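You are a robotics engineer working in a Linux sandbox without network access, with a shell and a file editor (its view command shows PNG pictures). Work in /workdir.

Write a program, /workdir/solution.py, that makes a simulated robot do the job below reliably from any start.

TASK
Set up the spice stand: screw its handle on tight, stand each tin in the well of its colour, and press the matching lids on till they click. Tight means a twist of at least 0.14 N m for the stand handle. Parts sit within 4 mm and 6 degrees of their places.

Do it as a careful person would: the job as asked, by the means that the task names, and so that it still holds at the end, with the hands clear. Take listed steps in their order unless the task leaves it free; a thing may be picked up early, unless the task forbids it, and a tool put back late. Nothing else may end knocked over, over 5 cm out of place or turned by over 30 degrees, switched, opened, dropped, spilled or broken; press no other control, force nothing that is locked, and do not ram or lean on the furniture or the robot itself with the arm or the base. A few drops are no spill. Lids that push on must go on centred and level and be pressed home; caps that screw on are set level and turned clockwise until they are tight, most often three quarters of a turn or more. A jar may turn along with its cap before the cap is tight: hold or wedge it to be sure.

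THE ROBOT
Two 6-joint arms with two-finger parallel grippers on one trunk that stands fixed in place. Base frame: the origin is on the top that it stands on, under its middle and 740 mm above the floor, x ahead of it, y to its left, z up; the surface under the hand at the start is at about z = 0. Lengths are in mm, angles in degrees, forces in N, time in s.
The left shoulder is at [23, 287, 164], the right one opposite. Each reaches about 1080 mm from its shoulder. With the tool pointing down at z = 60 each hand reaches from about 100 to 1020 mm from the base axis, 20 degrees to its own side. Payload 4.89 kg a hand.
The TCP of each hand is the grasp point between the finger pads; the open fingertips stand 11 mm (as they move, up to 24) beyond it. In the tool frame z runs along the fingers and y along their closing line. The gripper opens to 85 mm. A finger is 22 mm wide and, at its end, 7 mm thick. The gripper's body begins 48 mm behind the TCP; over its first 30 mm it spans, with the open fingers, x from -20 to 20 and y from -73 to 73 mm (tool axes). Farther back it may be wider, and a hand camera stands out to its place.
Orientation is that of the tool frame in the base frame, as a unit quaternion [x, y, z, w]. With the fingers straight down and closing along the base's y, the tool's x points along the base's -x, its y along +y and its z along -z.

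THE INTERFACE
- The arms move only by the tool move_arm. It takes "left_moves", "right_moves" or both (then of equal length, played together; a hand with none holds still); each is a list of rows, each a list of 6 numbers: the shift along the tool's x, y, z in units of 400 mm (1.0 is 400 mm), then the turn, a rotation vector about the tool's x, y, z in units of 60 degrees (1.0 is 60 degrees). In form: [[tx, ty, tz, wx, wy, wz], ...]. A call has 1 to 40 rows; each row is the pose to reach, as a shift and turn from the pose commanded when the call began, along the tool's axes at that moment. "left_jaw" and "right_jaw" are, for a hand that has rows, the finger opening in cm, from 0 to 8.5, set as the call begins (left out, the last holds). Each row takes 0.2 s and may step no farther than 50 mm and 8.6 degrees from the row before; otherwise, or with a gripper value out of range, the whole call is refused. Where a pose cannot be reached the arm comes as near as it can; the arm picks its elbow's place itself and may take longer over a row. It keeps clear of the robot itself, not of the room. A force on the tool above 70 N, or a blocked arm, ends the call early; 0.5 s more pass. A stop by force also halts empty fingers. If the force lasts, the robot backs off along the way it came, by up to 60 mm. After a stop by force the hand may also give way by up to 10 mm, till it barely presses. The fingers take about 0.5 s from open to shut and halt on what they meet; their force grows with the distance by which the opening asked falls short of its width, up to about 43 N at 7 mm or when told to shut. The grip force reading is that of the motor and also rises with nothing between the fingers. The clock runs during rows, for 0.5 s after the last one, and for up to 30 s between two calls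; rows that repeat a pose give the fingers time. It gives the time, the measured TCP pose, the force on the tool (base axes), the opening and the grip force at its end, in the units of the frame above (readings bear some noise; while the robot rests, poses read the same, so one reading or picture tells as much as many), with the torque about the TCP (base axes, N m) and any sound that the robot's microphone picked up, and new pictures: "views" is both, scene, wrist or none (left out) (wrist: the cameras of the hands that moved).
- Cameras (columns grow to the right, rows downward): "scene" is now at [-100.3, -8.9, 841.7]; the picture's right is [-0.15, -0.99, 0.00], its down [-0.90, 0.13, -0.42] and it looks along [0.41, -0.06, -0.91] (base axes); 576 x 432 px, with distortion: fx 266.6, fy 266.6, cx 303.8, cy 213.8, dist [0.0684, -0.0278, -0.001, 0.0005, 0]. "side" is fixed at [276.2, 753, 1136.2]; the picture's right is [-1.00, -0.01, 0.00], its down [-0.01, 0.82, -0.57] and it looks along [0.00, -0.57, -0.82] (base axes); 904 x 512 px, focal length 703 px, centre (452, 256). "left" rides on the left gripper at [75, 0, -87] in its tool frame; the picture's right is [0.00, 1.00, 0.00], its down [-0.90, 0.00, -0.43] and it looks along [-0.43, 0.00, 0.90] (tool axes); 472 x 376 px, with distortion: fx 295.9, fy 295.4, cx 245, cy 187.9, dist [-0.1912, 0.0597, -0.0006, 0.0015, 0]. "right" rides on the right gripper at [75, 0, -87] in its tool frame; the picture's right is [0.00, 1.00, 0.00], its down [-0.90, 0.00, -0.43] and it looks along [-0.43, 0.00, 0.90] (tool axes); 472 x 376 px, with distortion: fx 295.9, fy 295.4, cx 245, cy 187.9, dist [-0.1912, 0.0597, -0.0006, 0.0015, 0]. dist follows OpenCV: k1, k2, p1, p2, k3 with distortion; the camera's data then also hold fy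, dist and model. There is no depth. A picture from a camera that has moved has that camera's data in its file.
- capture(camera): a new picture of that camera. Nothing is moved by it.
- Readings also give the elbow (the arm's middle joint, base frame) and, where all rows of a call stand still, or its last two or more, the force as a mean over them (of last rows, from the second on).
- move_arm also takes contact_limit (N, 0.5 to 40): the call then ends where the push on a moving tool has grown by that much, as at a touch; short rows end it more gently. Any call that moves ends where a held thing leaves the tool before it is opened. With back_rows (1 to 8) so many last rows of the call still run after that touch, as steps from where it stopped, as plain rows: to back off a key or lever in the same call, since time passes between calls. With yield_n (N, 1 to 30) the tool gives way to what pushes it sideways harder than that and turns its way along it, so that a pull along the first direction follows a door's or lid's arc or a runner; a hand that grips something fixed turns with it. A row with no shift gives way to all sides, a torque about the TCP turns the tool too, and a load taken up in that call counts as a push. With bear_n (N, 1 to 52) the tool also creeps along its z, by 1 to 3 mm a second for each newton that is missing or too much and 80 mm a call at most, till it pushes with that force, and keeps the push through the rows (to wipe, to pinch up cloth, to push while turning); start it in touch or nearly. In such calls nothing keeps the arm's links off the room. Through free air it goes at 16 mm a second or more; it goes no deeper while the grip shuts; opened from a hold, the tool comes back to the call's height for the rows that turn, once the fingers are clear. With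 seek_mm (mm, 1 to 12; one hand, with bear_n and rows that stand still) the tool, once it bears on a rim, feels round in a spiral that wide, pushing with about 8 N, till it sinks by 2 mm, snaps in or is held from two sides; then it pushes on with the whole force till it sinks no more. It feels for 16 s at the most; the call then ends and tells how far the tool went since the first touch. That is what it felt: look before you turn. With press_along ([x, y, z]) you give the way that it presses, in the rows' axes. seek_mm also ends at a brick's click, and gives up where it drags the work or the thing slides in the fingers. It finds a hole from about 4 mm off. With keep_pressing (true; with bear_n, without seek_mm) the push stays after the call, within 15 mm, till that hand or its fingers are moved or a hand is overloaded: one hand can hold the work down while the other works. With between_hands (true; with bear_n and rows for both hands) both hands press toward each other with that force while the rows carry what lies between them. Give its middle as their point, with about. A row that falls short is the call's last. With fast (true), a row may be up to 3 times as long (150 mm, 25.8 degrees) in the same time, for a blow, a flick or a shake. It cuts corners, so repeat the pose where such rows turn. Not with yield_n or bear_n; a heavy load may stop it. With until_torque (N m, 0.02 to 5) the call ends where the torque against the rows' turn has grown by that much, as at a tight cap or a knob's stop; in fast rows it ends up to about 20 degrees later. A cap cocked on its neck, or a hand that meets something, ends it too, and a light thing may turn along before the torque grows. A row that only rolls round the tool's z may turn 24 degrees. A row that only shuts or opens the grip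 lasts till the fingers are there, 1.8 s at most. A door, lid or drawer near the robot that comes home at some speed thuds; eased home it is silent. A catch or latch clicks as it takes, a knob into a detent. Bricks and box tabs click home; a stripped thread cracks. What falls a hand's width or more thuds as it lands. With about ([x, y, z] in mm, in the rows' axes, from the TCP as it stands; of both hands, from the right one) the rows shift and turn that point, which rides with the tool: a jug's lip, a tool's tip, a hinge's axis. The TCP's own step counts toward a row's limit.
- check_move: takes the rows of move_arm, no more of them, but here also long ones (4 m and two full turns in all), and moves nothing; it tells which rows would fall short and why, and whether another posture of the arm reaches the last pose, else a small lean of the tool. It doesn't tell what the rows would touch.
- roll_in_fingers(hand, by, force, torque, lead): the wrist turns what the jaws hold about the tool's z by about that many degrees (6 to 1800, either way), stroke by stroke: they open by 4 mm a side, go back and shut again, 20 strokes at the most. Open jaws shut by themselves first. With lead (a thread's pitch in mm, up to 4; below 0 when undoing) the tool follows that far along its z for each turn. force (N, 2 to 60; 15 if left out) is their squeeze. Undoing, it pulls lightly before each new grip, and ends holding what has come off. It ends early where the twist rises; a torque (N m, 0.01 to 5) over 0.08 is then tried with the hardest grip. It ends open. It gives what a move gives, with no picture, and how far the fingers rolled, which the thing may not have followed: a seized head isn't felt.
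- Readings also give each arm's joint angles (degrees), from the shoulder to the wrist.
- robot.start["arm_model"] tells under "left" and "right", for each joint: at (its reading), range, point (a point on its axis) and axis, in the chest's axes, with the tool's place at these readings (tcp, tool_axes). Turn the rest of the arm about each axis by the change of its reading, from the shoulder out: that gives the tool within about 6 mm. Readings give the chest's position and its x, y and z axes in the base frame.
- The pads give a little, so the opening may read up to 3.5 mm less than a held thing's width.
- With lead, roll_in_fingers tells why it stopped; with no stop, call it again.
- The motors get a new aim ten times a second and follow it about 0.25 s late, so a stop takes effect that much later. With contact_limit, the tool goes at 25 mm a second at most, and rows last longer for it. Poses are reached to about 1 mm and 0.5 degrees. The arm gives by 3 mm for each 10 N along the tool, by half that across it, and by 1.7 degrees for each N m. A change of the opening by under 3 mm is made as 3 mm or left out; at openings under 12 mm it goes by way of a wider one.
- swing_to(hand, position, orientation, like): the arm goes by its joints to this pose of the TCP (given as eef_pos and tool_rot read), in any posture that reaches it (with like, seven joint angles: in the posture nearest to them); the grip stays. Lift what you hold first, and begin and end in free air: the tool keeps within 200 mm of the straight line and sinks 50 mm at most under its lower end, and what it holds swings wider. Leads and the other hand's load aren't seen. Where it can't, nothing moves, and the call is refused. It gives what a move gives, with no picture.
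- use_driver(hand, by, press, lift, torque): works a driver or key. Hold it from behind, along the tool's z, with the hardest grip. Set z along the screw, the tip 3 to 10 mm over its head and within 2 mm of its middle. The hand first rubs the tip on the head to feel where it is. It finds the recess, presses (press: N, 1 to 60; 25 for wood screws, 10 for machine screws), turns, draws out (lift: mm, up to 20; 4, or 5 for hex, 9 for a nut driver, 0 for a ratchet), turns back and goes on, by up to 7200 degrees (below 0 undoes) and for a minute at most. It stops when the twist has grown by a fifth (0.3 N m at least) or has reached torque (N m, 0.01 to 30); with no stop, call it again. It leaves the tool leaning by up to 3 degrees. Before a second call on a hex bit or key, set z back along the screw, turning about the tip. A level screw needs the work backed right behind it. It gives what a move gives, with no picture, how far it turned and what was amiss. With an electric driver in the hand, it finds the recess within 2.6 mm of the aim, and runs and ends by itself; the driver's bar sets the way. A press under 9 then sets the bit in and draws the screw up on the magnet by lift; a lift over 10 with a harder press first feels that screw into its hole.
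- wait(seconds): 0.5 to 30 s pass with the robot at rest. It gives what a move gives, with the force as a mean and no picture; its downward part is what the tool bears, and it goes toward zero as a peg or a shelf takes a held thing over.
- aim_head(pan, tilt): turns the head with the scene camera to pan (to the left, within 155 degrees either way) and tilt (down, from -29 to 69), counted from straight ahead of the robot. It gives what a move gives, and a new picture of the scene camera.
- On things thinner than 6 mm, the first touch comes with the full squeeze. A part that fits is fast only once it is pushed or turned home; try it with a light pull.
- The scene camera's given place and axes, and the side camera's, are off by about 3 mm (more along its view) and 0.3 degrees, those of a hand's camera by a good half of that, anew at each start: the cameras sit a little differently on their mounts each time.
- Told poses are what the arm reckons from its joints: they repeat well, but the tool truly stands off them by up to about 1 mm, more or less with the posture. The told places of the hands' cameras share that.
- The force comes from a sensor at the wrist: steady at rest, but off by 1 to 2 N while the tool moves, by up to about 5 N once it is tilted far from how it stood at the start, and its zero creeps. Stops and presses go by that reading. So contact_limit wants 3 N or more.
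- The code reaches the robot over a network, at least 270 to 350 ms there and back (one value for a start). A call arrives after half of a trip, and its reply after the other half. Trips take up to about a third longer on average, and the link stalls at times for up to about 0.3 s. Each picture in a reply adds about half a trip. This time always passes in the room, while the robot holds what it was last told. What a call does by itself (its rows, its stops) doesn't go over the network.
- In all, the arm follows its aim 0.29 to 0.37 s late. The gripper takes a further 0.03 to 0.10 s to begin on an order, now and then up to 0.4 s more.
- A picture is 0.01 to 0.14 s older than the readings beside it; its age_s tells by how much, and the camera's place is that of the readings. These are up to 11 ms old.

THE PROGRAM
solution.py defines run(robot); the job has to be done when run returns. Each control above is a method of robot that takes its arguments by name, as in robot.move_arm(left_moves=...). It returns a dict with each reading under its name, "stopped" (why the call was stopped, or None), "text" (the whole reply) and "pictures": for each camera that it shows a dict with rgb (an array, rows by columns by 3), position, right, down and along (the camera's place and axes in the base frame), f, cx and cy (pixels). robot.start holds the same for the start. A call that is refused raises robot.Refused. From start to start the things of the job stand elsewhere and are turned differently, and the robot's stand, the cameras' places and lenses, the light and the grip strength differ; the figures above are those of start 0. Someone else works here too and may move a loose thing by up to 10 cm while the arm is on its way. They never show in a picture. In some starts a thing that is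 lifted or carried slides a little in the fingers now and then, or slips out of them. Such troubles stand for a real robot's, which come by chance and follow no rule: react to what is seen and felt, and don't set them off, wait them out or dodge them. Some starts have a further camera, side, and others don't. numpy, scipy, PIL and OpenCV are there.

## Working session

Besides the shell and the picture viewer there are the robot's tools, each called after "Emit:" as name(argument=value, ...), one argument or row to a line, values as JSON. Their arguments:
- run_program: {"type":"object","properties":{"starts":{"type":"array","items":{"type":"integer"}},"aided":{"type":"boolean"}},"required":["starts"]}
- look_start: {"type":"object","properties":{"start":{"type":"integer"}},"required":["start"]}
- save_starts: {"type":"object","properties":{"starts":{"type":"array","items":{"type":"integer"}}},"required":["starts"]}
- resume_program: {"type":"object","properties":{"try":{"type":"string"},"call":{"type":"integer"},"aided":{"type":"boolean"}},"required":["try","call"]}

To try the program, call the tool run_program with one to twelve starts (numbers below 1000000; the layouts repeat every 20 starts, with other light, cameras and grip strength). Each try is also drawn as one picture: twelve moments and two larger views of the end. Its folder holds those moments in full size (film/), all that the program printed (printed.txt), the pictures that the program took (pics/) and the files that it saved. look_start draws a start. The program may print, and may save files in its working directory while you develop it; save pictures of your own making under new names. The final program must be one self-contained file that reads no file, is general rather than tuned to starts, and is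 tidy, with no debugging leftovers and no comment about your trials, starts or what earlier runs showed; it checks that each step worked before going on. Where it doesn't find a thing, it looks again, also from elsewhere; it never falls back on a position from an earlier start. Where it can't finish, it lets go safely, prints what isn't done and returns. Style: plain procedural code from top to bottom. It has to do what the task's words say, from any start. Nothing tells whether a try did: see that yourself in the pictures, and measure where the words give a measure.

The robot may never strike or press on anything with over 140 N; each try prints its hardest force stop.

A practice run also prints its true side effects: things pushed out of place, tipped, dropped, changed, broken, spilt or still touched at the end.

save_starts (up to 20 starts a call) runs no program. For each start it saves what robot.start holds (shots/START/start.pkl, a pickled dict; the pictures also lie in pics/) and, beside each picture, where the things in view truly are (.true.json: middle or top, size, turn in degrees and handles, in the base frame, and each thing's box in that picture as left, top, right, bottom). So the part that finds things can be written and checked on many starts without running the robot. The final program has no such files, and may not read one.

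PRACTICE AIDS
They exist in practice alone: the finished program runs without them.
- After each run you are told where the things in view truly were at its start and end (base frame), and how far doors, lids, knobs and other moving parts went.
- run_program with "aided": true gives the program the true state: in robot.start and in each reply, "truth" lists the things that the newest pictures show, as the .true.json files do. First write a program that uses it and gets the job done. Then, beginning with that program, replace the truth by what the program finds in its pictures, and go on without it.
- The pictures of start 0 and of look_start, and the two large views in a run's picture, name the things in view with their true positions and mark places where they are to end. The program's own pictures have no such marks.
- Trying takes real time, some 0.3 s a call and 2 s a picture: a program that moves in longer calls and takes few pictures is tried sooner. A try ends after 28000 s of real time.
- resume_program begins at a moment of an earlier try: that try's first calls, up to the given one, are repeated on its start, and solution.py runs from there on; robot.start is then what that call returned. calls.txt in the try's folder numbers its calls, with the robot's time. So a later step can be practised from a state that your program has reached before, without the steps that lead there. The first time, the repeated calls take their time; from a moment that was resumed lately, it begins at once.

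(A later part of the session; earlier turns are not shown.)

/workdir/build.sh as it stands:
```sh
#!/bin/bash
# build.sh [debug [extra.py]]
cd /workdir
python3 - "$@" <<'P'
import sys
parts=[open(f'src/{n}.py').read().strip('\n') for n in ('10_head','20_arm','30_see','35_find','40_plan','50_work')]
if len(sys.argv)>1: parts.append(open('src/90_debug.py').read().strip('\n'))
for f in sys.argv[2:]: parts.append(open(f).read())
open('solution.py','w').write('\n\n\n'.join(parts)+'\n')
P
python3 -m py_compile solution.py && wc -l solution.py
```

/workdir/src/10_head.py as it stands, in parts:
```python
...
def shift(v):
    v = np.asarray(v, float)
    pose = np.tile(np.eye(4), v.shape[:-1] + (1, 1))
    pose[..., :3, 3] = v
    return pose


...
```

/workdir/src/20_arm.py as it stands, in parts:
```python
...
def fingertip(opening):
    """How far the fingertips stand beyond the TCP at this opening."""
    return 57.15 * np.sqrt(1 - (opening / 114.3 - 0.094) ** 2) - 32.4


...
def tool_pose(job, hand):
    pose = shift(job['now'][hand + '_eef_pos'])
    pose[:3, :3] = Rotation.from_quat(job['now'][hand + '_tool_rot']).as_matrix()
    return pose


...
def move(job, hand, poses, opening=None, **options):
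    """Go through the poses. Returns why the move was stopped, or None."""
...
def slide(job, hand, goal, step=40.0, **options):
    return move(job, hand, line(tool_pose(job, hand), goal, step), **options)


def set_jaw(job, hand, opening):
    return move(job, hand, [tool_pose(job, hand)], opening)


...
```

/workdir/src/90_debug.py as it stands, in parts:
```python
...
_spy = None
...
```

```bash
cd /workdir && cat src/90_debug.py src/exp2.py src/exp3.py; cat lib.py ed.py show.sh odd.sh
```

```text
# ======== development only
import pickle, time, functools
np.set_printoptions(suppress=True)
_run = run
_log = []
_real = {}
_depth = [0]
def _short(n): return n.replace(' spice tin',' tin').replace(' tin lid',' lid').replace('stand handle','handle').replace('spice stand','stand')
class _Spy:
    def __init__(s, r): s.r = r; s.n = 0; s.t = 0; s.truth = {}; s.Refused = r.Refused; s.start = r.start; s.last = r.start
    def __getattr__(s, k):
        f = getattr(s.r, k)
        def g(**kw):
            s.n += 1
            t2 = time.time()
            try: out = f(**kw); _real.setdefault(k, []).append(time.time() - t2)
            except s.Refused as e: _say('REFUSED', k, e); raise
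            s.t = out.get('t', s.t)
            if 't' in out: s.last = out
            for t in out.get('truth', []): s.truth[_short(t['name'])] = t
            if k != 'check_move':
                odd = [l for l in out['text'].split('\n') if not l.startswith(('left_', 'right_', 't:', 'chest', 'head p', 'left joints', 'right joints', 'stops so', 'taken', 'truth', 'strokes')) and l.strip()]
                odd = [l.replace('the force on the tool changed by as much as was asked', 'TOUCH').split('; the commanded')[0] for l in odd]
                h = kw.get('hand') or ('left' if 'left_moves' in kw else 'right')
                if odd and k != 'capture' and not (len(odd) == 1 and ('TOUCH' in odd[0] or 'rolled: 240' in odd[0])): _say('   !', k, odd, out.get(h + '_eef_pos'), 'F', out.get(h + '_wrist_force'), 'Mz', out.get(h + '_moment', [0] * 3)[2], 'w', out.get(h + '_gripper_width'))
            elif 'would fall short' in out['text']: _say('   ! check', out['text'].split('(row')[-1][:70])
            return out
        return g
_spy = None
def _say(*a):
    with open('log.txt', 'a') as f: print(f'[{_spy.n} {_spy.t:.0f}s]', *a, file=f)
def _p(part):
    return f"{middle(part).round(1).tolist()} tilt {angle(part['axis'], Z):.0f}"
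def _tr(name):
    t = _spy.truth.get(name); return f"true {t['centre']} {t['tilt']}" if t else ''
def _wrap(fname, after=None):
    f = globals()[fname]
    def g(*a, **k):
        _depth[0] += 1
        try: out = f(*a, **k)
        finally: _depth[0] -= 1
        if after: after(out, *a, **k)
        return out
    globals()[fname] = g
_seen = [None]
def _once(o): new = _seen[0] != o; _seen[0] = o; return new
def _snap(job): return pickle.loads(pickle.dumps({k: v for k, v in job.items() if k not in ('robot', 'now')} | {'now': {k: v for k, v in job['now'].items() if k.startswith(('left', 'right'))}}))
_view_of = view_of
def view_of(job, hand, picture):
    v = _view_of(job, hand, picture); v['n'] = _spy.n
    _log.append({'n': _spy.n, 'hand': hand, 'job': _snap(job), 'truth': dict(_spy.truth)}); return v
def _state(job, tag):
    pickle.dump({'n': _spy.n, 'job': _snap(job)}, open(f'state_{_spy.n}.pk', 'wb')); pickle.dump(_log, open('log.pk', 'wb'))
_wrap('survey', lambda o, job: (_say('survey', o, {h: np.r_[difference(np.eye(4), m)].round(1).tolist() for h, m in job['mount'].items()}, 'stand', job['stand']['at'].round(1), round(job['stand']['yaw']), 'missing', [n for n in NAMES if n not in job['parts']]), _state(job, 's')))
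_wrap('search', lambda o, job, name, near: _say('SEARCH', name, o, _p(job['parts'][name]) if o else '', _tr(name)))
_wrap('examine', lambda o, job, name, views: _say('examine', name, o, (_p(job['parts'][name]), round(float(likeness(job['parts'][name], unhidden(job, views, job['parts'][name]))[0]), 2)) if o else 'GONE', _tr(name)))
_wrap('pick', lambda o, job, name, slant: _say('pick', name, slant, o or 'FAILED', job['width']))
_wrap('in_hand', lambda o, view, part: (np.linalg.norm(middle(o) - middle(part)) > 1.5 or angle(o['axis'], part['axis']) > 1.5 or support(o, [view])[0] < 0.45) and _say('in hand', (view['tool'][:3, :3].T @ (middle(o) - middle(part))).round(1), f"swivel {angle(o['axis'], part['axis']):.1f}", round(float(support(o, [view])[0]), 2), _p(o)))
_wrap('set_down', lambda o, job, hand: _say('set down', tool_pose(job, hand)[:3, 3].round()))
_wrap('measure_seat', lambda o, job, name, views: o or _say('SEAT NOT SEEN'))
_wrap('make_room', lambda o, job, name: _say('MAKE ROOM', name))
_wrap('find_on_stand', lambda o, job, name, views: _say('ON STAND', name, o, _p(job['parts'][name]) if o else '', _tr(name)))
_wrap('press_home', lambda o, *a: o or _say('NO CLICK'))
_wrap('feel_round', lambda o, *a: _say('felt round'))
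_wrap('short_of_seat', lambda o, job, hand, name: o < 13 and _once(o) and _say('short' if o < 4.5 else 'CAUGHT', round(o, 1), 'off', (tool_pose(job, hand)[:3, :3].T @ (moved(tool_pose(job, hand), job['load'][hand])['at'] - seat_of(job, name)))[:2].round(1), 'F', job['now'][hand + '_wrist_force']))
_wrap('twist_on', lambda o, job, hand: _say('twist', o))
_wrap('in_place', lambda o, job, name, views: _say('in place', name, o, _p(job['parts'][name]), round(float(support(job['parts'][name], unhidden(job, views, job['parts'][name]))[0]), 2), _tr(name)))
_wrap('put_on', lambda o, job, hand, name: (_say('== put_on', name, o or 'FAILED'), _state(job, name)))
_wrap('route', lambda o, job, hand, goal, *a: o is None and _say('NO ROUTE', hand, tool_pose(job, hand)[:3, 3].round(), goal[:3, 3].round()))
_wrap('find_stand', lambda o, job, views, *a: _say('find stand', o['at'].round(), round(o['yaw']), round(float(support(o, views)[0]), 2)))
_wrap('name_parts', lambda o, job, views, found, names: _say('NAMING', len(found), len(names), 'missing', [n for n in NAMES if n not in job['parts'] and n != job['held']]))
def run(robot):
    global _spy
    _spy = _Spy(robot); t0 = time.process_time(); t1 = time.time()
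    try: (globals().get('_experiment') or _run)(_spy)
    except Exception:
        import traceback; _say('CRASH', traceback.format_exc()[-900:]); print('CRASH')
    finally:
        pickle.dump(_log, open('log.pk', 'wb')); _say('cpu', round(time.process_time() - t0), 'real', round(time.time() - t1), {k: (len(v), round(sum(v))) for k, v in _real.items()})
def _newjob(robot):
    return {'robot': robot, 'now': robot.start, 'heard': '', 'parts': {}, 'last': {}, 'placed': set(), 'clutter': [],
           'held': None, 'width': 0.0, 'load': dict.fromkeys(SIDE), 'stand': None,
           'board': {'kind': 'board', 'at': np.array([310.0, 0, 0]), 'axis': Z, 'yaw': 0.0},
           'leaflet': {'at': np.array([470.0, 0, 0]), 'yaw': 0.0, 'half': 400},
           'mount': {hand: np.eye(4) for hand in SIDE}, 'white': {hand: np.full(3, 190.0) for hand in SIDE}}
def _experiment(robot):
    job = _newjob(robot); survey(job)
    put_on(job, fetch(job, 'green tin'), 'green tin')
    name = 'green lid'; hand = fetch(job, name); above = bring_over(job, hand, name); _state(job, 'x')
    _say('RESUME HERE')
    for method in ('A', 'B'):
        for miss in ((1.2, 0), (-1.2, 0), (2, 0), (-2, 0), (0, 1.2), (0, -1.2), (0, 2), (0, -2), (3, 0), (0, 3)):
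            slide(job, hand, carried_to(job, hand, seat_of(job, name) + 40 * Z))
            measure_seat(job, name, [look_past_load(job, hand)])
            aim = seat_of(job, name) + tool_pose(job, hand)[:3, :2] @ miss * [1, 1, 0]
            for _ in range(3):
                goal = carried_to(job, hand, aim + 13.5 * Z)
                if np.linalg.norm(difference(tool_pose(job, hand), goal)[0]) < 0.35 or slide(job, hand, goal): break
            goal = carried_to(job, hand, aim); _say('TRIAL', method, miss)
            if method == 'A':
                slide(job, hand, shift(3 * Z) @ goal, 0.7, contact_limit=6)
            else:
                p = tool_pose(job, hand); k = np.arange(30); r = np.minimum(np.maximum(k - 4, 0) * 0.25, 2.0) * (k < 29)
                move(job, hand, p @ shift(heading(k * 50) * r[:, None]), bear_n=3)
            short_of_seat(job, hand, name)
            if 'snap' in job['heard']: _say('SNAPPED'); return
            slide(job, hand, shift(15 * Z) @ tool_pose(job, hand))
def _experiment(robot):
    job = {'robot': robot, 'now': robot.start, 'heard': ''}
    hand = 'right'
    def tell(tag):
        r = job['now']; robot.capture(camera=hand); t = _spy.truth.get('green lid'); u = _spy.truth.get('green tin')
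        _say(tag, (r.get('stopped') or '')[:30], r.get('heard'), r[hand + '_eef_pos'], 'F', r[hand + '_wrist_force'], 'w', r[hand + '_gripper_width'], t and (t['centre'], t['foot_top_z'], t['tilt']))
    start = tool_pose(job, hand)
    set_jaw(job, hand, 61.8); tell('opened')
    slide(job, hand, shift(30 * Z) @ start)
    set_jaw(job, hand, 0)
    above = start.copy(); above[2, 3] = 77 + fingertip(0) + 4
    slide(job, hand, above); tell('above')
    for f in (10, 14, 17, 20, 23, 26, 30, 35):
        move(job, hand, [tool_pose(job, hand)] * 6, bear_n=f); tell(f'bear {f}')
    slide(job, hand, shift(20 * Z) @ above); tell('up')
import json,glob,sys,time,os
import dev
from mont import mont
SRC=['10_head','20_arm','30_see','35_find','40_plan','50_work']
for _f in SRC:
    if os.path.exists(f'/workdir/src/{_f}.py'): exec(compile(open(f'/workdir/src/{_f}.py').read(),_f,'exec'))
def fake_job():
    now={}
    job={'now':now,'mount':{h:np.eye(4) for h in SIDE},'clutter':[],'parts':{},'stand':None,'board':None,'leaflet':None,'placed':set(),'held':None,'load':dict.fromkeys(SIDE),'last':{}}
    for h in SIDE: set_pose(job,h,shift(SHOULDER*[1,SIDE[h],0])@turn(Z,25 if h=='left' else -15)@shift([380,-134*SIDE[h],370])@turn(Y,180),85.2)
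    return job
def set_pose(job,h,P,w):
    job['now'][h+'_eef_pos']=P[:3,3]; job['now'][h+'_tool_rot']=Rotation.from_matrix(P[:3,:3]).as_quat(); job['now'][h+'_gripper_width']=w
def file_view(job,f,w=85.2):
    h='left' if 'left' in os.path.basename(f) else 'right'
    job['now'][h+'_gripper_width']=w
    v=view_of(job,h,dev.load(f)); v['file']=f; return v
def dataset(s):
    d=f'/workdir/runs/009_start{s}' if s<10 else f'/workdir/runs/010_start{s+20}'
    log=json.load(open(d+'/log.json')); fs=[f for f in sorted(glob.glob(d+'/pics/*.png')) if '000_' not in f]
    job=fake_job(); views=[]; T={}
    for l,f in zip(log,fs):
        if l['hand']=='right': set_pose(job,'left',shift(SHOULDER*[1,1,0])@turn(Z,25)@shift([380,-134,330])@turn(Y,180),85)
        v=file_view(job,f,l['w']); v['reading']=np.array(l['pose']); views.append(v)
        for t in l['truth']: T[t['name']]=t
    return job,views,T
def draw(view,things,sc=2,step=3,box=None,mask=True):
    im=view['rgb'][...,::-1].copy()
    if mask: im[view['clear']==0]=im[view['clear']==0]*.6+[70,0,0]
    im=cv2.resize(np.clip(im,0,255).astype(np.uint8),None,fx=sc,fy=sc,interpolation=cv2.INTER_CUBIC)
    for t in things:
        P=lines_of(t,view,step)[0]
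        for p in (project(view,P)+.5)*sc-.5:
            cv2.circle(im,tuple((p*16).round().astype(int)),12,(255,255,0),-1,cv2.LINE_AA,4)
    if box is not None:
        x,y,w,h=[int(b*sc) for b in box]; im=cv2.copyMakeBorder(im,400,400,400,400,0)[max(y+400,0):y+400+h,max(x+400,0):x+400+w]
    return im
def around(view,t,sc=3,size=130,**k):
    c=project(view,middle(t) if t['kind'] in HEIGHT else t['at']); return draw(view,[t],sc,box=(c[0]-size/2,c[1]-size/2,size,size),**k)
def true_stand(T):
    return {'kind':'stand','at':np.array(T['spice stand']['centre'],float)-20*Z,'axis':Z,'yaw':T['spice stand']['yaw']+180}
def rms(views,thing):
    m,w=[np.concatenate(a) for a in zip(*(measure(v,thing,2)[3:] for v in views))]
    return np.sqrt((w*np.minimum(m*m,1)).sum()/w.sum())
def ringmap(pairs,hs,rs,test=None):
    """mean edge strength on circles (h,r); pairs of (view,pose); test(out,eye)->bool picks the arc"""
    tot=np.zeros((len(hs),len(rs))); n=np.zeros_like(tot)
    out=heading(np.arange(0,360,4.))
    for v,pose in pairs:
        eye=(v['pose'][:3,3]-pose[:3,3])@pose[:3,:3]
        o=out[test(out,eye)] if test else out
        if not len(o): continue
        P=hs[:,None,None,None]*Z+rs[None,:,None,None]*o
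        A=unit(np.cross(np.cross(Z,o),P-eye))
        px=project(v,apply(pose,P.reshape(-1,3))).reshape(P.shape[:-1]+(2,)); nn=unit(project(v,apply(pose,(P+A).reshape(-1,3))).reshape(px.shape)-px)
        s=sample(v['slopes'],px); ov=s[...,:3]*nn[...,:1]+s[...,3:]*nn[...,1:]
        st=np.sqrt(np.maximum(2*dot(ov,ov)-dot(s,s),0)); c=sample(v['clear'],px)
        tot+=(c*st/(st+15)).sum(-1); n+=c.sum(-1)
    return tot/np.maximum(n,1)
def heat(m,hs,rs,sc,title=''):
    im=cv2.applyColorMap((255*m/m.max()).astype(np.uint8)[::-1],cv2.COLORMAP_TURBO); im=cv2.resize(im,None,fx=sc,fy=sc,interpolation=cv2.INTER_NEAREST)
    for i,h in enumerate(hs):
        if abs(h-round(h/2)*2)<1e-6: y=int((len(hs)-1-i+.5)*sc); cv2.line(im,(0,y),(im.shape[1],y),(90,90,90),1); cv2.putText(im,'%d'%round(h),(0,y),0,.4,(255,255,255))
    for i,r in enumerate(rs):
        if abs(r-round(r/2)*2)<1e-6: x=int((i+.5)*sc); cv2.line(im,(x,0),(x,im.shape[0]),(90,90,90),1); cv2.putText(im,'%d'%round(r),(x,im.shape[0]-3),0,.4,(255,255,255))
    cv2.putText(im,title,(25,12),0,.45,(255,255,255)); return im
def calibrated(s):
    job,V,T=dataset(s)
    for h,vs in (('left',V[2:6]),('right',V[8:12])):
        job['stand']=true_stand(T); job['stand']=calibrate(job,h,vs)
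    for v in V: v['pose']=v['told']@job['mount'][v['hand']]
    return job,V,T
def short(n): return n.replace(' spice tin',' tin').replace(' tin lid',' lid').replace('stand handle','handle')
def true_parts(T):
    return {short(n):{'kind':short(n).split()[-1],'c':np.array(t['centre'],float),'tilt':t['tilt'],'yaw_':t['yaw']} for n,t in T.items() if short(n).split()[-1] in HEIGHT}
def upright(p): return {'kind':p['kind'],'at':p['c']-Z*HEIGHT[p['kind']]/2,'axis':Z}
FLAT=[10,10,.01,.001,.001,.001]
def surveyed(s):
    job,V,T=calibrated(s); S=V[:3]+V[6:9]
    job['board']=b=find_flat('board',(340,0,0),S,96,160,np.arange(-6,7,2.))
    job['leaflet']=dict(find_flat('leaflet',b['at']+188*X,S,16,160,np.arange(-9,10,3.)),half=210)
    job['white']={h:np.full(3,190.) for h in SIDE}
    for v in V: v['white']=board_white(job,v)
    job['clutter']=find_cloth(job,on_the_table(job,S,[]))
    return job,V,T
import pickle
_L={}
def runlog(run):
    if run not in _L:
        log=pickle.load(open(f'/workdir/runs/{run}/log.pk','rb'))
        fs=[f for f in sorted(glob.glob(f'/workdir/runs/{run}/pics/*.png'),key=lambda f:int(os.path.basename(f).split('_')[0])) if '/000_' not in f and ('left' in f or 'right' in f)]
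        fs=fs[len(fs)-len(log):] if len(fs)>len(log) else fs
        for l,f in zip(log,fs): l['file']=f
        _L[run]={l['n']:l for l in log}
    return _L[run]
def shot(run,n):
    l=runlog(run)[n]; job=pickle.loads(pickle.dumps(l['job']))
    v=view_of(job,l['hand'],dev.load(l['file'])); v['white']=board_white(job,v); v['n']=n
    return job,v,l['truth']
def label(im,t):
    im=np.ascontiguousarray(im); cv2.putText(im,str(t),(3,14),0,.5,(0,0,0),3); cv2.putText(im,str(t),(3,14),0,.5,(0,255,255),1); return im
def sub(f,old,new,count=1):
    p=f'/workdir/src/{f}.py'; s=open(p).read()
    assert s.count(old)>=1, (f,old[:60])
    assert count!=1 or s.count(old)==1, ('many',f,old[:60])
    open(p,'w').write(s.replace(old,new))
def setdef(f,name,new):
    import re
    p=f'/workdir/src/{f}.py'; s=open(p).read()
    m=re.search(r'^def '+name+r'\(.*?(?=^\n\n\S|\Z)',s,re.S|re.M); assert m,name
    new=new.strip('\n')
    open(p,'w').write(s[:m.start()]+(new+'\n' if new else '')+s[m.end()+(0 if new else 2):])
#!/bin/bash
# show.sh run from to : filtered log
grep -v '! check' $( [ -f runs/$1/log.txt ] && echo runs/$1/log.txt || echo runs/$1/printed.txt ) | awk -v a=${2:-0} -v b=${3:-99999} '{n=substr($1,2)+0; if (n>=a && n<=b) print}' | sed -e "s/! move_arm \['stopped in row \([0-9]*\) (\([lr]\)[a-z]* hand): TOUCH'\]/touch r\1/" -e 's/, /,/g' -e "s/[()']//g" -e 's/  */ /g' | cut -c1-170
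#!/bin/bash
# odd.sh run : only the notable lines
./show.sh $1 $2 $3 | python3 -c "
import sys,re
for l in sys.stdin:
    l=l.rstrip()
    if not l.startswith('[') : continue
    if re.search(r'examine .* True',l):
        m=re.search(r'\[([-\d.,]+)\] tilt (\d+),([\d.]+) true \[([-\d.,]+)\] (\d+)',l)
        if m:
            a=eval(m[1]);b=eval(m[4])
            if max(abs(x-y) for x,y in zip(a,b))<2.6 and abs(int(m[2])-int(m[5]))<6 and float(m[3])>.48: continue
    if re.search(r'felt round|in place .* True|== put_on .* True|heard: snap|twist|pick .* 0 (left|right)|short [0-2]\.|CAUGHT 1[23]\.|rolled',l): continue
    m=re.search(r'in hand \[(.*?)\] swivel ([\d.]+) ([\d.]+)',l)
    if m and max(abs(float(x)) for x in m[1].split())<2.2 and float(m[2])<2 and float(m[3])>.45: continue
    print(l[:135])
" | uniq
```

```bash
cd /workdir && for r in 41 42 45 50; do echo "=== $r"; ./odd.sh 018_start$r; done
```

```text
=== 41
[24 28s] find stand [361. 33. 10.] -270 0.69
[44 61s] NAMING 13 13 missing []
[44 61s] survey True {left: [-0.4,-0.6,3.2,0.0,0.1,0.2],right: [0.5,-0.9,-5.6,-0.2,0.1,-0.0]} stand [360. 36. 10.] -270 missing []
[56 93s] pick handle 60 right 20.8
[64 108s] set down [ 387. -292. 93.]
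[77 126s] in hand [ 1.1 -0.2 -0. ] swivel 0.2 0.41 [359.7,35.3,151.1] tilt 0
[81 134s] short -0.4 off [-0.1 -0. ] F [0.5,0.4,-3.1]
[104 268s] pick white tin 60 left 45.1
[112 283s] set down [240. 190. 73.]
[129 307s] CAUGHT 11.9 off [-0.3 0.3] F [-0.1,0.0,1.1]
[139 331s] CAUGHT 11.9 off [ 0.5 -0.1] F [-1.2,1.0,3.3]
[166 378s] set down [274. 201. 120.]
[166 378s] == put_on white tin FAILED
[210 443s] pick red tin 60 FAILED 45.1
[223 469s] pick red tin 60 right 46.0
[232 491s] set down [190. 211. 72.]
[323 638s] examine white lid True [443.8,-128.0,23.5] tilt 10,0.54 true [448.0,-130.0,17.0] 0
[328 646s] in hand [ 2.4 -0.7 3.3] swivel 5.7 0.6 [441.9,-127.4,50.0] tilt 15
[331 653s] in hand [ 1.3 0.8 -0. ] swivel 0.0 0.22 [369.9,105.1,136.0] tilt 0
[333 655s] in hand [ 0.2 -0.1 -0. ] swivel 0.0 0.38 [370.0,103.9,90.8] tilt 0
[335 664s] CAUGHT 10.0 off [2.4 0. ] F [1.4,-1.7,3.7]
[339 667s] in hand [-0.2 0.2 -0. ] swivel 0.0 0.22 [370.5,105.2,135.6] tilt 0
[341 669s] in hand [-3.9 -0.3 9.2] swivel 0.2 0.58 [371.5,110.1,81.5] tilt 1
[343 679s] short -0.0 off [ 1.9 -0.3] F [0.5,-2.7,4.9]
[346 682s] in place white lid False [370.7,106.3,70.0] tilt 0 0.48 true [371.0,105.0,71.0] 0
[389 753s] in hand [ 0.1 -0.3 -0.1] swivel 2.3 0.78 [414.6,-12.2,91.7] tilt 2
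[414 802s] CAUGHT 7.3 off [-0.6 0.6] F [1.2,0.2,0.2]
[442 849s] in hand [ 0.4 -2.2 -0.1] swivel 0.1 0.59 [291.3,7.4,136.0] tilt 0
[444 851s] in hand [ 2.6 0.4 -2.6] swivel 1.4 0.77 [288.4,8.0,93.4] tilt 1
[446 860s] short 4.0 off [0. 0.1] F [0.2,-1.1,3.4]
[449 864s] in place purple lid False [290.6,9.4,70.0] tilt 0 0.46 true [292.0,11.0,71.0] 0
[451 866s] in place purple lid False [290.6,9.2,70.0] tilt 0 0.5 true [292.0,11.0,71.0] 0
[451 866s] == put_on purple lid FAILED
[462 883s] pick purple lid 45 FAILED 49.6
[465 886s] examine purple lid True [291.7,10.3,75.0] tilt 4,0.86 true [292.0,11.0,71.0] 0
[467 888s] examine purple lid True [291.7,10.3,74.8] tilt 5,0.86 true [292.0,11.0,71.0] 0
[472 897s] pick purple lid 30 left 48.0
[480 908s] set down [ 380. -236. 98.]
[497 932s] in hand [ 2.4 0.1 -2.3] swivel 1.9 0.72 [287.9,8.1,138.8] tilt 2
[501 944s] short 3.5 off [0.2 0.1] F [0.8,-0.3,3.1]
[524 983s] CAUGHT 8.9 off [-0.4 -0.1] F [1.4,0.2,0.5]
[532 999s] CAUGHT 8.9 off [ 0.1 -0.2] F [1.2,0.6,1.1]
[549 1033s] cpu 37 real 2096 {move_arm: 332,1518,check_move: 74,80,capture: 138,199,roll_in_fingers: 5,251}
=== 42
[24 29s] find stand [352. -22. 10.] -269 0.78
[44 64s] NAMING 13 13 missing []
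[44 64s] survey True {left: [-2.0,0.6,-1.2,-0.1,0.2,-0.1],right: [-0.5,-1.0,-1.8,-0.2,0.1,-0.1]} stand [353.6 -20.8 10. ] -269 missing 
[56 99s] pick handle 60 right 20.8
[59 106s] in hand [-0.5 1.1 0. ] swivel 0.1 0.41 [399.2,-300.5,81.6] tilt 0
[64 115s] set down [ 357. -247. 96.]
[81 142s] short -0.2 off [-0.4 -0.3] F [-0.3,1.0,-2.3]
[107 272s] examine white tin False GONE true [77.0,290.0,26.0] 0
[107 272s] NAMING 1 12 missing []
[108 275s] pick white tin 0 FAILED 28.4
[121 299s] pick white tin 60 left 45.2
[129 314s] set down [280. 304. 72.]
[206 436s] short -0.0 off [0.3 0.5] F [-0.2,0.1,0.1]
[265 533s] in hand [-0.9 1.6 4.6] swivel 3.0 0.63 [352.2,50.1,131.9] tilt 3
[269 544s] short -2.6 off [-0.9 0.5] F [-0.2,0.9,3.2]
[340 677s] short 4.2 off [-0.1 0. ] F [-0.4,0.4,3.0]
[368 728s] short 3.0 off [0.2 0.3] F [-0.5,0.2,2.8]
[402 794s] cpu 33 real 1514 {move_arm: 242,1018,check_move: 55,69,capture: 100,154,roll_in_fingers: 5,230}
=== 45
[24 29s] find stand [311. 1. 10.] -270 0.73
[44 63s] NAMING 13 13 missing []
[44 63s] survey True {left: [-1.5,0.4,2.1,-0.3,0.1,-0.0],right: [2.1,1.2,-0.6,-0.2,0.2,-0.2]} stand [312.2 3. 10. ] -270 missing []
[55 98s] ! move_arm [stopped in row 2 right hand: the held thing left the tool] [373.2,-231.8,70.8] F [-1.7,-0.3,-0.9] Mz 0.13 w 0.0
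[55 98s] pick handle 60 FAILED 20.3
[61 104s] NAMING 1 9 missing []
[61 104s] SEARCH handle True [421.6,-217.1,25.0] tilt 90 true [421.0,-217.0,25.0] 91
[71 121s] pick handle 60 right 20.8
[79 137s] set down [ 311. -316. 95.]
[109 283s] NO ROUTE right [312. 2. 194.] [212. 321. 70.]
[118 300s] ! move_arm ["right hand out of reach,approached as far as the arm can: row 5 row 5: the arm would meet the robots body; shor
[119 302s] pick white tin 60 FAILED 28.0
[120 302s] NO ROUTE left [ 56. 822. 290.] [296. 191. 330.]
[120 302s] NO ROUTE right [212. 322. 69.] [ 444. -417. 290.]
[127 311s] ! move_arm ["right hand out of reach,approached as far as the arm can: row 7 row 7: the arm would meet the robots body; shor
[128 313s] pick white tin 60 FAILED 28.0
[140 337s] pick white tin 45 left 46.1
[148 350s] set down [251. 226. 88.]
[154 364s] examine white tin True [250.5,274.8,36.0] tilt 0,0.43 true [250.0,274.0,36.0] 0
[156 367s] examine white tin True [250.4,274.8,36.0] tilt 0,0.48 true [250.0,274.0,36.0] 0
[169 374s] NO ROUTE left [ 56. 823. 290.] [443. 451. 290.]
[202 435s] CAUGHT 11.2 off [-0.2 -0.6] F [-0.6,0.0,0.1]
[302 605s] in hand [ 1.1 -1.4 -2.3] swivel 1.2 0.6 [316.1,73.8,139.0] tilt 1
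[306 617s] short 3.4 off [-0.2 -0. ] F [0.4,-1.6,3.5]
[337 677s] NO CLICK
[337 677s] == put_on green lid FAILED
[354 704s] in hand [ 1.1 0.3 -0.3] swivel 2.0 0.79 [373.0,-35.0,92.0] tilt 2
[383 762s] CAUGHT 9.0 off [0.4 0. ] F [0.8,-0.4,0.7]
[391 777s] short 3.3 off [-0.8 -0.6] F [1.4,-0.9,3.0]
[447 885s] cpu 38 real 1788 {move_arm: 261,1220,check_move: 73,97,capture: 108,175,roll_in_fingers: 5,249}
=== 50
[24 28s] find stand [397. -52. 10.] -264 0.67
[44 61s] NAMING 13 13 missing []
[44 61s] survey True {left: [1.3,-1.6,-1.0,-0.1,0.2,-0.2],right: [0.8,-0.5,1.0,-0.3,-0.1,-0.0]} stand [399.2 -51.2 10. ] -264 missing [
[57 98s] pick handle 90 right 20.4
[64 110s] set down [ 522. -500. 95.]
[74 123s] pick handle 60 right 20.7
[83 145s] set down [ 514. -433. 83.]
[100 173s] short -0.1 off [-0.8 -0.1] F [-0.3,0.1,-1.9]
[134 302s] NO ROUTE left [ 56. 823. 291.] [443. 451. 290.]
[163 353s] in hand [ 1.3 -0.2 -3.3] swivel 0.1 0.75 [455.1,-10.0,120.0] tilt 0
[167 360s] CAUGHT 5.2 off [0.2 0.1] F [-0.8,0.3,-0.4]
[201 416s] in hand [ 0.7 0.1 -2.5] swivel 0.3 0.83 [359.7,277.0,68.3] tilt 0
[228 461s] short -0.2 off [-0.1 0.2] F [0.1,0.6,1.0]
[246 484s] in hand [ 2.2 -0.3 -2.3] swivel 0.1 0.78 [334.5,-21.7,74.6] tilt 0
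[265 520s] in hand [-0.7 -1.6 -0. ] swivel 0.0 0.44 [453.1,-214.7,47.5] tilt 0
[275 540s] in place white lid False [390.1,19.1,70.0] tilt 0 0.54 true [391.0,21.0,71.0] 0
[293 571s] in hand [ 2.5 0.7 -2.9] swivel 4.3 0.58 [456.5,-11.6,138.9] tilt 4
[295 574s] in hand [ 1.4 0.2 -2.8] swivel 5.1 0.79 [455.6,-10.6,94.0] tilt 5
[328 641s] NO CLICK
[328 641s] == put_on red lid FAILED
[392 752s] pick black lid 60 right 49.6
[400 764s] set down [ 319. -236. 63.]
[410 778s] in hand [ 0.2 -0.4 -1. ] swivel 2.3 0.72 [249.9,-225.4,47.3] tilt 2
[425 810s] cpu 34 real 1689 {move_arm: 251,1188,check_move: 66,77,capture: 103,151,roll_in_fingers: 5,232}
```

```bash
cd /workdir && ./show.sh 018_start55 420 460; sed -n 430,450p runs/018_start55/calls.txt | cut -c1-250
```

```text
[420 809s] == put_on purple lid True
[423 811s] examine black lid True [215.9,-152.5,17.0] tilt 0,0.79 true [214.0,-152.0,17.0] 0
[425 813s] examine black lid True [216.0,-152.4,17.0] tilt 0,0.79 true [214.0,-152.0,17.0] 0
[430 821s] pick black lid 0 right 50.2
[437 837s] felt round
[437 837s] short 1.4 off [-0.2 0.4] F [-0.5,-1.7,3.4]
[438 838s] ! move_arm [heard: snap] [242.8,48.3,86.5] F [-0.1,-1.2,1.0] Mz 0.05 w 61.1
[440 840s] in place black lid True [243.1,48.0,70.0] tilt 0 0.56 true [242.0,49.0,71.0] 0
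[445 854s] NO CLICK
[445 854s] == put_on black lid FAILED
[447 859s] cpu 43 real 1703 {move_arm: 259,1156,check_move: 73,89,capture: 110,167,roll_in_fingers: 5,237}
430 821.7 s capture
431 822.3 s check_move
432 825.4 s move_arm
433 825.8 s capture
434 827.5 s move_arm
435 827.8 s capture
436 829.4 s move_arm
437 837.0 s move_arm
438 838.5 s move_arm
439 840.0 s move_arm
440 840.4 s capture
441 842.1 s move_arm
442 846.6 s move_arm
443 847.9 s move_arm
444 852.9 s move_arm
445 854.4 s move_arm
446 854.8 s check_move
447 858.9 s move_arm
```

```bash
cd /workdir && cat > src/exp3.py <<'E'
def _experiment(robot):
    job = {'robot': robot, 'now': robot.start, 'heard': ''}
    hand = 'right'
    def tell(tag):
        r = job['now']; robot.capture(camera=hand); t = _spy.truth.get('black lid')
        print(tag, (r.get('stopped') or '')[:30], r.get('heard'), r[hand + '_eef_pos'], 'F', r[hand + '_wrist_force'], 'w', r[hand + '_gripper_width'], t and (t['centre'], t['foot_top_z'], t['tilt']))
    tell('start')
    start = tool_pose(job, hand)
    slide(job, hand, shift(2.5 * Z) @ start); tell('lifted')
    set_jaw(job, hand, 61.2); tell('opened')
    slide(job, hand, shift(30 * Z) @ start)
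    above = start.copy(); above[2, 3] = 77 + fingertip(0) + 4
    slide(job, hand, above, opening=0); tell('above')
    slide(job, hand, shift(-26 * Z) @ above, 1, contact_limit=32); tell('pressed')
    slide(job, hand, shift(20 * Z) @ above); tell('up')
E
./build.sh debug src/exp3.py
```

```text
1761 solution.py
```

Emit:
resume_program(
  try="018_start55",
  call=437,
  aided=true,
)

```text
start 55: the program ran to its end; ended at 852 s after 12 calls; force stops 0; side effects: none; picture: runs/019_start55/film.png
truly, at the start (base frame, mm): spice stand middle [304.0, 13.0, 30.0], turned -90.0 degrees; yellow spice tin middle [403.0, 389.0, 30.0], turned 146.0 degrees; red spice tin middle [242.0, 165.0, 36.0], turned 7.0 degrees; green spice tin middle [432.0, 311.0, 36.0], turned -169.0 degrees; white spice tin middle [166.0, 238.0, 36.0], turned 140.0 degrees; black spice tin middle [365.0, 199.0, 36.0], turned -5.0 degrees; purple spice tin middle [304.0, 193.0, 36.0], turned -90.0 degrees; yellow tin lid middle [214.0, -234.0, 17.0], turned 90.0 degrees; red tin lid middle [255.0, -298.0, 17.0], turned 92.0 degrees; green tin lid middle [304.0, -152.0, 17.0], turned 90.0 degrees; white tin lid middle [391.0, -198.0, 17.0], turned -138.0 degrees; black tin lid middle [214.0, -152.0, 17.0], turned 90.0 degrees; purple tin lid middle [418.0, -280.0, 17.0], turned 90.0 degrees; stand handle middle [327.0, -446.0, 15.0], turned -99.0 degrees; spice stand leaflet middle [580.0, -30.0, 133.0], turned -92.0 degrees; white prep board middle [304.0, 13.0, 5.0], turned -90.0 degrees
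truly, at the end (base frame, mm): spice stand middle [303.0, 12.0, 30.0], turned -91.0 degrees; yellow spice tin middle [303.0, -58.0, 48.0], turned 117.0 degrees; red spice tin middle [367.0, -24.0, 48.0], turned -41.0 degrees; green spice tin middle [366.0, 47.0, 48.0], turned -158.0 degrees; white spice tin middle [305.0, 85.0, 48.0], turned 135.0 degrees; black spice tin middle [242.0, 50.0, 48.0], turned -74.0 degrees; purple spice tin middle [241.0, -22.0, 48.0], turned -114.0 degrees; yellow tin lid middle [303.0, -58.0, 70.0], turned 157.0 degrees; red tin lid middle [367.0, -24.0, 71.0], turned -121.0 degrees; green tin lid middle [366.0, 47.0, 70.0], turned 54.0 degrees; white tin lid middle [305.0, 85.0, 70.0], turned -42.0 degrees; black tin lid middle [242.0, 50.0, 70.0], turned 49.0 degrees; purple tin lid middle [241.0, -22.0, 70.0], turned 65.0 degrees; stand handle middle [303.0, 12.0, 83.0], turned 126.0 degrees; white prep board middle [304.0, 13.0, 5.0], turned -90.0 degrees; spice stand leaflet middle [580.0, -30.0, 133.0], turned -92.0 degrees
start  None [242.8, 48.3, 87.6] F [-0.5, -1.7, 3.4] w 50.2 ([242.0, 49.0, 71.0], [64.0, 79.0], 0)
lifted  None [242.9, 48.2, 89.4] F [-0.1, -0.7, 0.8] w 50.2 ([242.0, 49.0, 73.0], [66.0, 81.0], 0)
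opened  None [243.0, 48.2, 89.5] F [0.2, -0.7, 0.7] w 61.1 ([242.0, 49.0, 71.0], [64.0, 79.0], 0)
above  None [242.9, 48.3, 105.6] F [0.5, -0.9, 0.6] w 0.0 ([242.0, 49.0, 71.0], [64.0, 79.0], 0)
pressed stopped in row 20 (right hand) snap [243.0, 49.0, 101.3] F [-0.2, -1.2, 3.4] w 0.0 ([242.0, 50.0, 70.0], [63.0, 77.0], 0)
up  None [242.4, 48.1, 124.7] F [0.2, -0.5, 0.4] w 0.0 ([242.0, 50.0, 70.0], [63.0, 77.0], 0)
```

```bash
cd /workdir && cat t_r.py; ./odd.sh 018_start54 | head -60; echo; ./odd.sh 018_start58 | head -70
```

```text
exec(open('lib.py').read())
falls_short=lambda *a: False
for run,n,pos in (('018_start54',175,None),('018_start58',98,None)):
    L=runlog(run); print([k for k in L if abs(k-n)<12]); k=max(m for m in L if m<=n+1); job=L[k]['job']; hand='right'
    P=tool_pose(job,hand); print(k,P[:3,3].round(),P[:3,2].round(2),'joints',np.degrees(joints_for(hand,P)).round(),'left',tool_pose(job,'left')[:3,3].round(), job['held'])
    if job['held']:
        job['load']['right']=None
        P[:3,3]={54:[525,347,93],58:[256,221,72]}[int(run[-2:])]; set_pose(job,hand,P,60)
    goal=parking_pose(hand,0); print(' ends',clearance(job,hand,[P,goal],60).round())
    for h in (0,130,170,220,280,340):
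        a,b=(shift(Z*max(h-p[2,3],0))@p for p in (P,goal)); path=np.concatenate([line(P,a),sweep(hand,a,b),line(b,goal)])
        print(' ',h,clearance(job,hand,path,60).round().astype(int).tolist())
[24 28s] find stand [361. -49. 10.] -270 0.76
[44 61s] NAMING 13 13 missing []
[44 61s] survey True {left: [0.7,1.5,-0.4,-0.1,0.3,0.2],right: [0.5,3.0,-0.6,0.1,0.0,-0.0]} stand [362.9 -46.5 10. ] -270 missing []
[44 61s] NO ROUTE left [361. -59. 164.] [ 276. -393. 111.]
[44 61s] pick handle 67 FAILED 0.0
[44 61s] NO ROUTE left [361. -59. 164.] [ 276. -393. 111.]
[44 61s] pick handle 67 FAILED 0.0
[44 61s] NO ROUTE left [361. -59. 164.] [ 286. -385. 115.]
[44 61s] pick handle 75 FAILED 0.0
[44 61s] NO ROUTE left [361. -59. 164.] [ 286. -385. 115.]
[44 61s] pick handle 75 FAILED 0.0
[56 96s] pick handle 90 right 20.5
[63 109s] set down [ 527. -498. 93.]
[73 121s] pick handle 60 right 20.5
[75 124s] ! move_arm [heard: thud,stopped in row 5 right hand: the held thing left the tool] [517.5,-506.0,99.0] F [0.7,0.5,-0.3] Mz -0
[75 124s] set down [ 518. -506. 99.]
[81 129s] NAMING 1 12 missing []
[81 129s] SEARCH handle True [535.9,-475.5,15.0] tilt 90 true [536.0,-475.0,15.0] 91
[91 144s] pick handle 60 right 20.8
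[99 159s] set down [ 504. -412. 86.]
[153 330s] NO ROUTE right [ 444. -416. 291.] [566. 252. 108.]
[164 350s] pick green tin 90 right 45.2
[173 373s] set down [525. 347. 93.]
[173 373s] NO ROUTE right [525. 347. 93.] [ 444. -417. 290.]
[175 377s] NO ROUTE right [524. 347. 93.] [ 444. -417. 290.]
[175 377s] pick green tin 60 FAILED 45.2
[175 377s] NO ROUTE right [524. 347. 93.] [ 444. -417. 290.]
[175 377s] pick green tin 60 FAILED 45.2
[175 377s] NO ROUTE right [524. 347. 93.] [ 444. -417. 290.]
[175 377s] pick green tin 67 FAILED 45.2
[175 377s] NO ROUTE right [524. 347. 93.] [ 444. -417. 290.]
[175 377s] pick green tin 67 FAILED 45.2
[175 377s] NO ROUTE right [524. 347. 93.] [ 444. -417. 290.]
[175 377s] pick green tin 75 FAILED 45.2
[175 377s] NO ROUTE right [524. 347. 93.] [ 444. -417. 290.]
[175 377s] pick green tin 75 FAILED 45.2
[175 377s] NO ROUTE right [524. 347. 93.] [ 444. -417. 290.]
[175 377s] pick green tin 90 FAILED 45.2
[175 377s] NO ROUTE right [524. 347. 93.] [ 444. -417. 290.]
[175 377s] pick green tin 90 FAILED 45.2
[175 377s] NO ROUTE right [524. 347. 93.] [ 444. -417. 290.]
[175 377s] pick green tin 105 FAILED 45.2
[175 377s] NO ROUTE right [524. 347. 93.] [ 444. -417. 290.]
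[175 377s] pick green tin 60 FAILED 45.2
[175 377s] NO ROUTE right [524. 347. 93.] [ 444. -417. 290.]
[175 377s] pick green tin 60 FAILED 45.2
[175 377s] NO ROUTE right [524. 347. 93.] [ 444. -417. 290.]
[175 377s] pick green tin 67 FAILED 45.2
[175 377s] NO ROUTE right [524. 347. 93.] [ 444. -417. 290.]
[175 377s] pick green tin 67 FAILED 45.2
[175 377s] NO ROUTE right [524. 347. 93.] [ 444. -417. 290.]
[175 377s] pick green tin 75 FAILED 45.2
[175 377s] NO ROUTE right [524. 347. 93.] [ 444. -417. 290.]
[175 377s] pick green tin 75 FAILED 45.2
[175 377s] NO ROUTE right [524. 347. 93.] [ 444. -417. 290.]
[175 377s] pick green tin 90 FAILED 45.2
[175 377s] NO ROUTE right [524. 347. 93.] [ 444. -417. 290.]
[175 377s] pick green tin 90 FAILED 45.2
[175 377s] NO ROUTE right [524. 347. 93.] [ 444. -417. 290.]
[175 377s] pick green tin 105 FAILED 45.2

[24 28s] find stand [313. -48. 10.] -270 0.68
[44 61s] NAMING 14 13 missing []
[44 61s] survey True {left: [0.3,-0.9,-3.9,-0.1,0.1,0.2],right: [0.1,-0.1,-4.0,-0.2,0.1,-0.1]} stand [312.9 -46.6 10. ] -270 missing []
[58 96s] pick handle 60 right 20.8
[60 102s] ! move_arm [stopped in row 19 right hand: the held thing left the tool] [394.4,-390.1,90.7] F [-0.4,-0.6,-1.2] Mz -0.02 w 0.0
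[60 102s] set down [ 394. -390. 91.]
[66 108s] NAMING 1 7 missing []
[66 108s] SEARCH handle True [436.2,-299.0,25.0] tilt 90 true [435.0,-298.0,25.0] 91
[66 108s] MAKE ROOM handle
[78 148s] pick white tin 60 right 45.2
[86 148s] NO ROUTE left [ 56. 823. 290.] [443. 451. 290.]
[96 174s] set down [256. 221. 72.]
[96 174s] NO ROUTE right [256. 221. 72.] [ 444. -417. 290.]
[98 178s] NO ROUTE right [256. 221. 72.] [ 444. -417. 290.]
[98 178s] pick white tin 0 FAILED 45.2
[98 178s] NO ROUTE right [256. 221. 72.] [ 444. -417. 290.]
[98 178s] pick white tin 0 FAILED 45.2
[98 178s] NO ROUTE right [256. 221. 72.] [ 444. -417. 290.]
[98 178s] pick white tin 60 FAILED 45.2
[98 178s] NO ROUTE right [256. 221. 72.] [ 444. -417. 290.]
[98 178s] pick white tin 60 FAILED 45.2
[98 178s] NO ROUTE right [256. 221. 72.] [ 444. -417. 290.]
[98 178s] pick white tin 45 FAILED 45.2
[98 178s] NO ROUTE right [256. 221. 72.] [ 444. -417. 290.]
[98 178s] pick white tin 45 FAILED 45.2
[98 178s] NO ROUTE right [256. 221. 72.] [ 444. -417. 290.]
[98 178s] pick white tin 30 FAILED 45.2
[98 178s] NO ROUTE right [256. 221. 72.] [ 444. -417. 290.]
[98 178s] pick white tin 30 FAILED 45.2
[98 178s] MAKE ROOM white tin
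[98 178s] NO ROUTE right [256. 221. 72.] [ 444. -417. 290.]
[98 178s] pick white tin 0 FAILED 45.2
[98 178s] NO ROUTE right [256. 221. 72.] [ 444. -417. 290.]
[98 178s] pick white tin 0 FAILED 45.2
[98 178s] NO ROUTE right [256. 221. 72.] [ 444. -417. 290.]
[98 178s] pick white tin 60 FAILED 45.2
[98 178s] NO ROUTE right [256. 221. 72.] [ 444. -417. 290.]
[98 178s] pick white tin 60 FAILED 45.2
[98 178s] NO ROUTE right [256. 221. 72.] [ 444. -417. 290.]
[98 178s] pick white tin 45 FAILED 45.2
[98 178s] NO ROUTE right [256. 221. 72.] [ 444. -417. 290.]
[98 178s] pick white tin 45 FAILED 45.2
[98 178s] NO ROUTE right [256. 221. 72.] [ 444. -417. 290.]
[98 178s] pick white tin 30 FAILED 45.2
[98 178s] NO ROUTE right [256. 221. 72.] [ 444. -417. 290.]
[98 178s] pick white tin 30 FAILED 45.2
[98 178s] MAKE ROOM white tin
[98 178s] NO ROUTE right [256. 221. 72.] [ 444. -417. 290.]
[98 178s] pick white tin 0 FAILED 45.2
[98 178s] NO ROUTE right [256. 221. 72.] [ 444. -417. 290.]
[98 178s] pick green tin 0 FAILED 45.2
[98 178s] NO ROUTE right [256. 221. 72.] [ 444. -417. 290.]
[98 178s] pick green tin 0 FAILED 45.2
[98 178s] NO ROUTE right [256. 221. 72.] [ 444. -417. 290.]
[98 178s] pick green tin 60 FAILED 45.2
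[98 178s] NO ROUTE right [256. 221. 72.] [ 444. -417. 290.]
[98 178s] pick green tin 60 FAILED 45.2
[98 178s] NO ROUTE right [256. 221. 72.] [ 444. -417. 290.]
[98 178s] pick green tin 45 FAILED 45.2
[98 178s] NO ROUTE right [256. 221. 72.] [ 444. -417. 290.]
[98 178s] pick green tin 45 FAILED 45.2
[98 178s] NO ROUTE right [256. 221. 72.] [ 444. -417. 290.]
[98 178s] pick green tin 30 FAILED 45.2
[98 178s] NO ROUTE right [256. 221. 72.] [ 444. -417. 290.]
[98 178s] pick green tin 30 FAILED 45.2
[98 178s] MAKE ROOM green tin
[98 178s] NO ROUTE right [256. 221. 72.] [ 444. -417. 290.]
[98 178s] pick green tin 0 FAILED 45.2
[98 178s] NO ROUTE right [256. 221. 72.] [ 444. -417. 290.]
[98 178s] pick green tin 0 FAILED 45.2Traceback (most recent call last):
  File "<string>", line 14, in <module>
    print(l[:135])
    ~~~~~^^^^^^^^^
BrokenPipeError: [Errno 32] Broken pipe
```

```bash
cd /workdir && ./show.sh 018_start45 44 56; sed -n 50,57p runs/018_start45/calls.txt; grep -h "left the tool" runs/01[358]_*/log.txt runs/01[35]_*/printed.txt 2>/dev/null | cut -c1-200; grep -c "pick handle [0-9][0-9]* [lr]" runs/01[35]_*/printed.txt runs/018_*/log.txt; grep -c "pick .* \(tin\|lid\) [0-9]* [lr]" runs/01[35]_*/printed.txt runs/018_*/log.txt
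```

```text
[44 63s] NAMING 13 13 missing []
[44 63s] survey True {left: [-1.5,0.4,2.1,-0.3,0.1,-0.0],right: [2.1,1.2,-0.6,-0.2,0.2,-0.2]} stand [312.2 3. 10. ] -270 missing []
[49 87s] examine handle True [376.2,-237.8,25.0] tilt 90,0.64 true [376.0,-238.0,25.0] 91
[51 90s] examine handle True [376.5,-237.5,25.0] tilt 90,0.62 true [376.0,-238.0,25.0] 91
[55 98s] ! move_arm [stopped in row 2 right hand: the held thing left the tool] [373.2,-231.8,70.8] F [-1.7,-0.3,-0.9] Mz 0.13 w 0.0
[55 98s] pick handle 60 FAILED 20.3
50 89.8 s move_arm
51 90.2 s capture
52 92.0 s move_arm
53 94.6 s move_arm
54 96.2 s move_arm
55 97.7 s move_arm
56 98.1 s check_move
57 101.5 s move_arm
[73 123s]    ! move_arm ['stopped in row 2 (right hand): the held thing left the tool'] [286.1, -357.0, 63.0] F [-0.3, -0.3, -0.5] Mz -0.04 w 0.0
[110 176s]    ! move_arm ['heard: thud', 'stopped in row 5 (right hand): the held thing left the tool'] [465.6, -452.9, 121.2] F [0.4, 0.6, 0.5] Mz -0.04 w 0.0
runs/013_start0/printed.txt:2
runs/015_start1/printed.txt:2
runs/015_start2/printed.txt:2
runs/015_start3/printed.txt:4
runs/015_start4/printed.txt:2
runs/013_start0/printed.txt:20
runs/015_start1/printed.txt:6
runs/015_start2/printed.txt:13
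runs/015_start3/printed.txt:14
runs/015_start4/printed.txt:16grep: runs/018_*/log.txt: No such file or directory
grep: runs/018_*/log.txt: No such file or directory
```

```bash
cd /workdir && cat > src/exp3.py <<'E'
def _experiment(robot):
    job = {'robot': robot, 'now': robot.start, 'heard': ''}
    hand = 'right'
    def tell(tag):
        r = job['now']; robot.capture(camera=hand); t = _spy.truth.get('handle')
        print(tag, (r.get('stopped') or '')[:70], r.get('heard'), r[hand + '_eef_pos'], 'F', r[hand + '_wrist_force'], 'w', r[hand + '_gripper_width'], t and (t['centre'], t['foot_top_z'], t['tilt']))
    tell('start')
    start = tool_pose(job, hand); print(start[:3, :3].round(2).tolist())
    slide(job, hand, start @ shift(3 * Z), 1, contact_limit=5); tell('deeper')
    set_jaw(job, hand, 0); tell('shut')
    for k in range(3):
        move(job, hand, [tool_pose(job, hand)] * 5); tell('rest')
    for k in range(8):
        slide(job, hand, shift((6 if k < 4 else 25) * Z) @ tool_pose(job, hand)); tell('lift')
E
./build.sh debug src/exp3.py
```

```text
1760 solution.py
```

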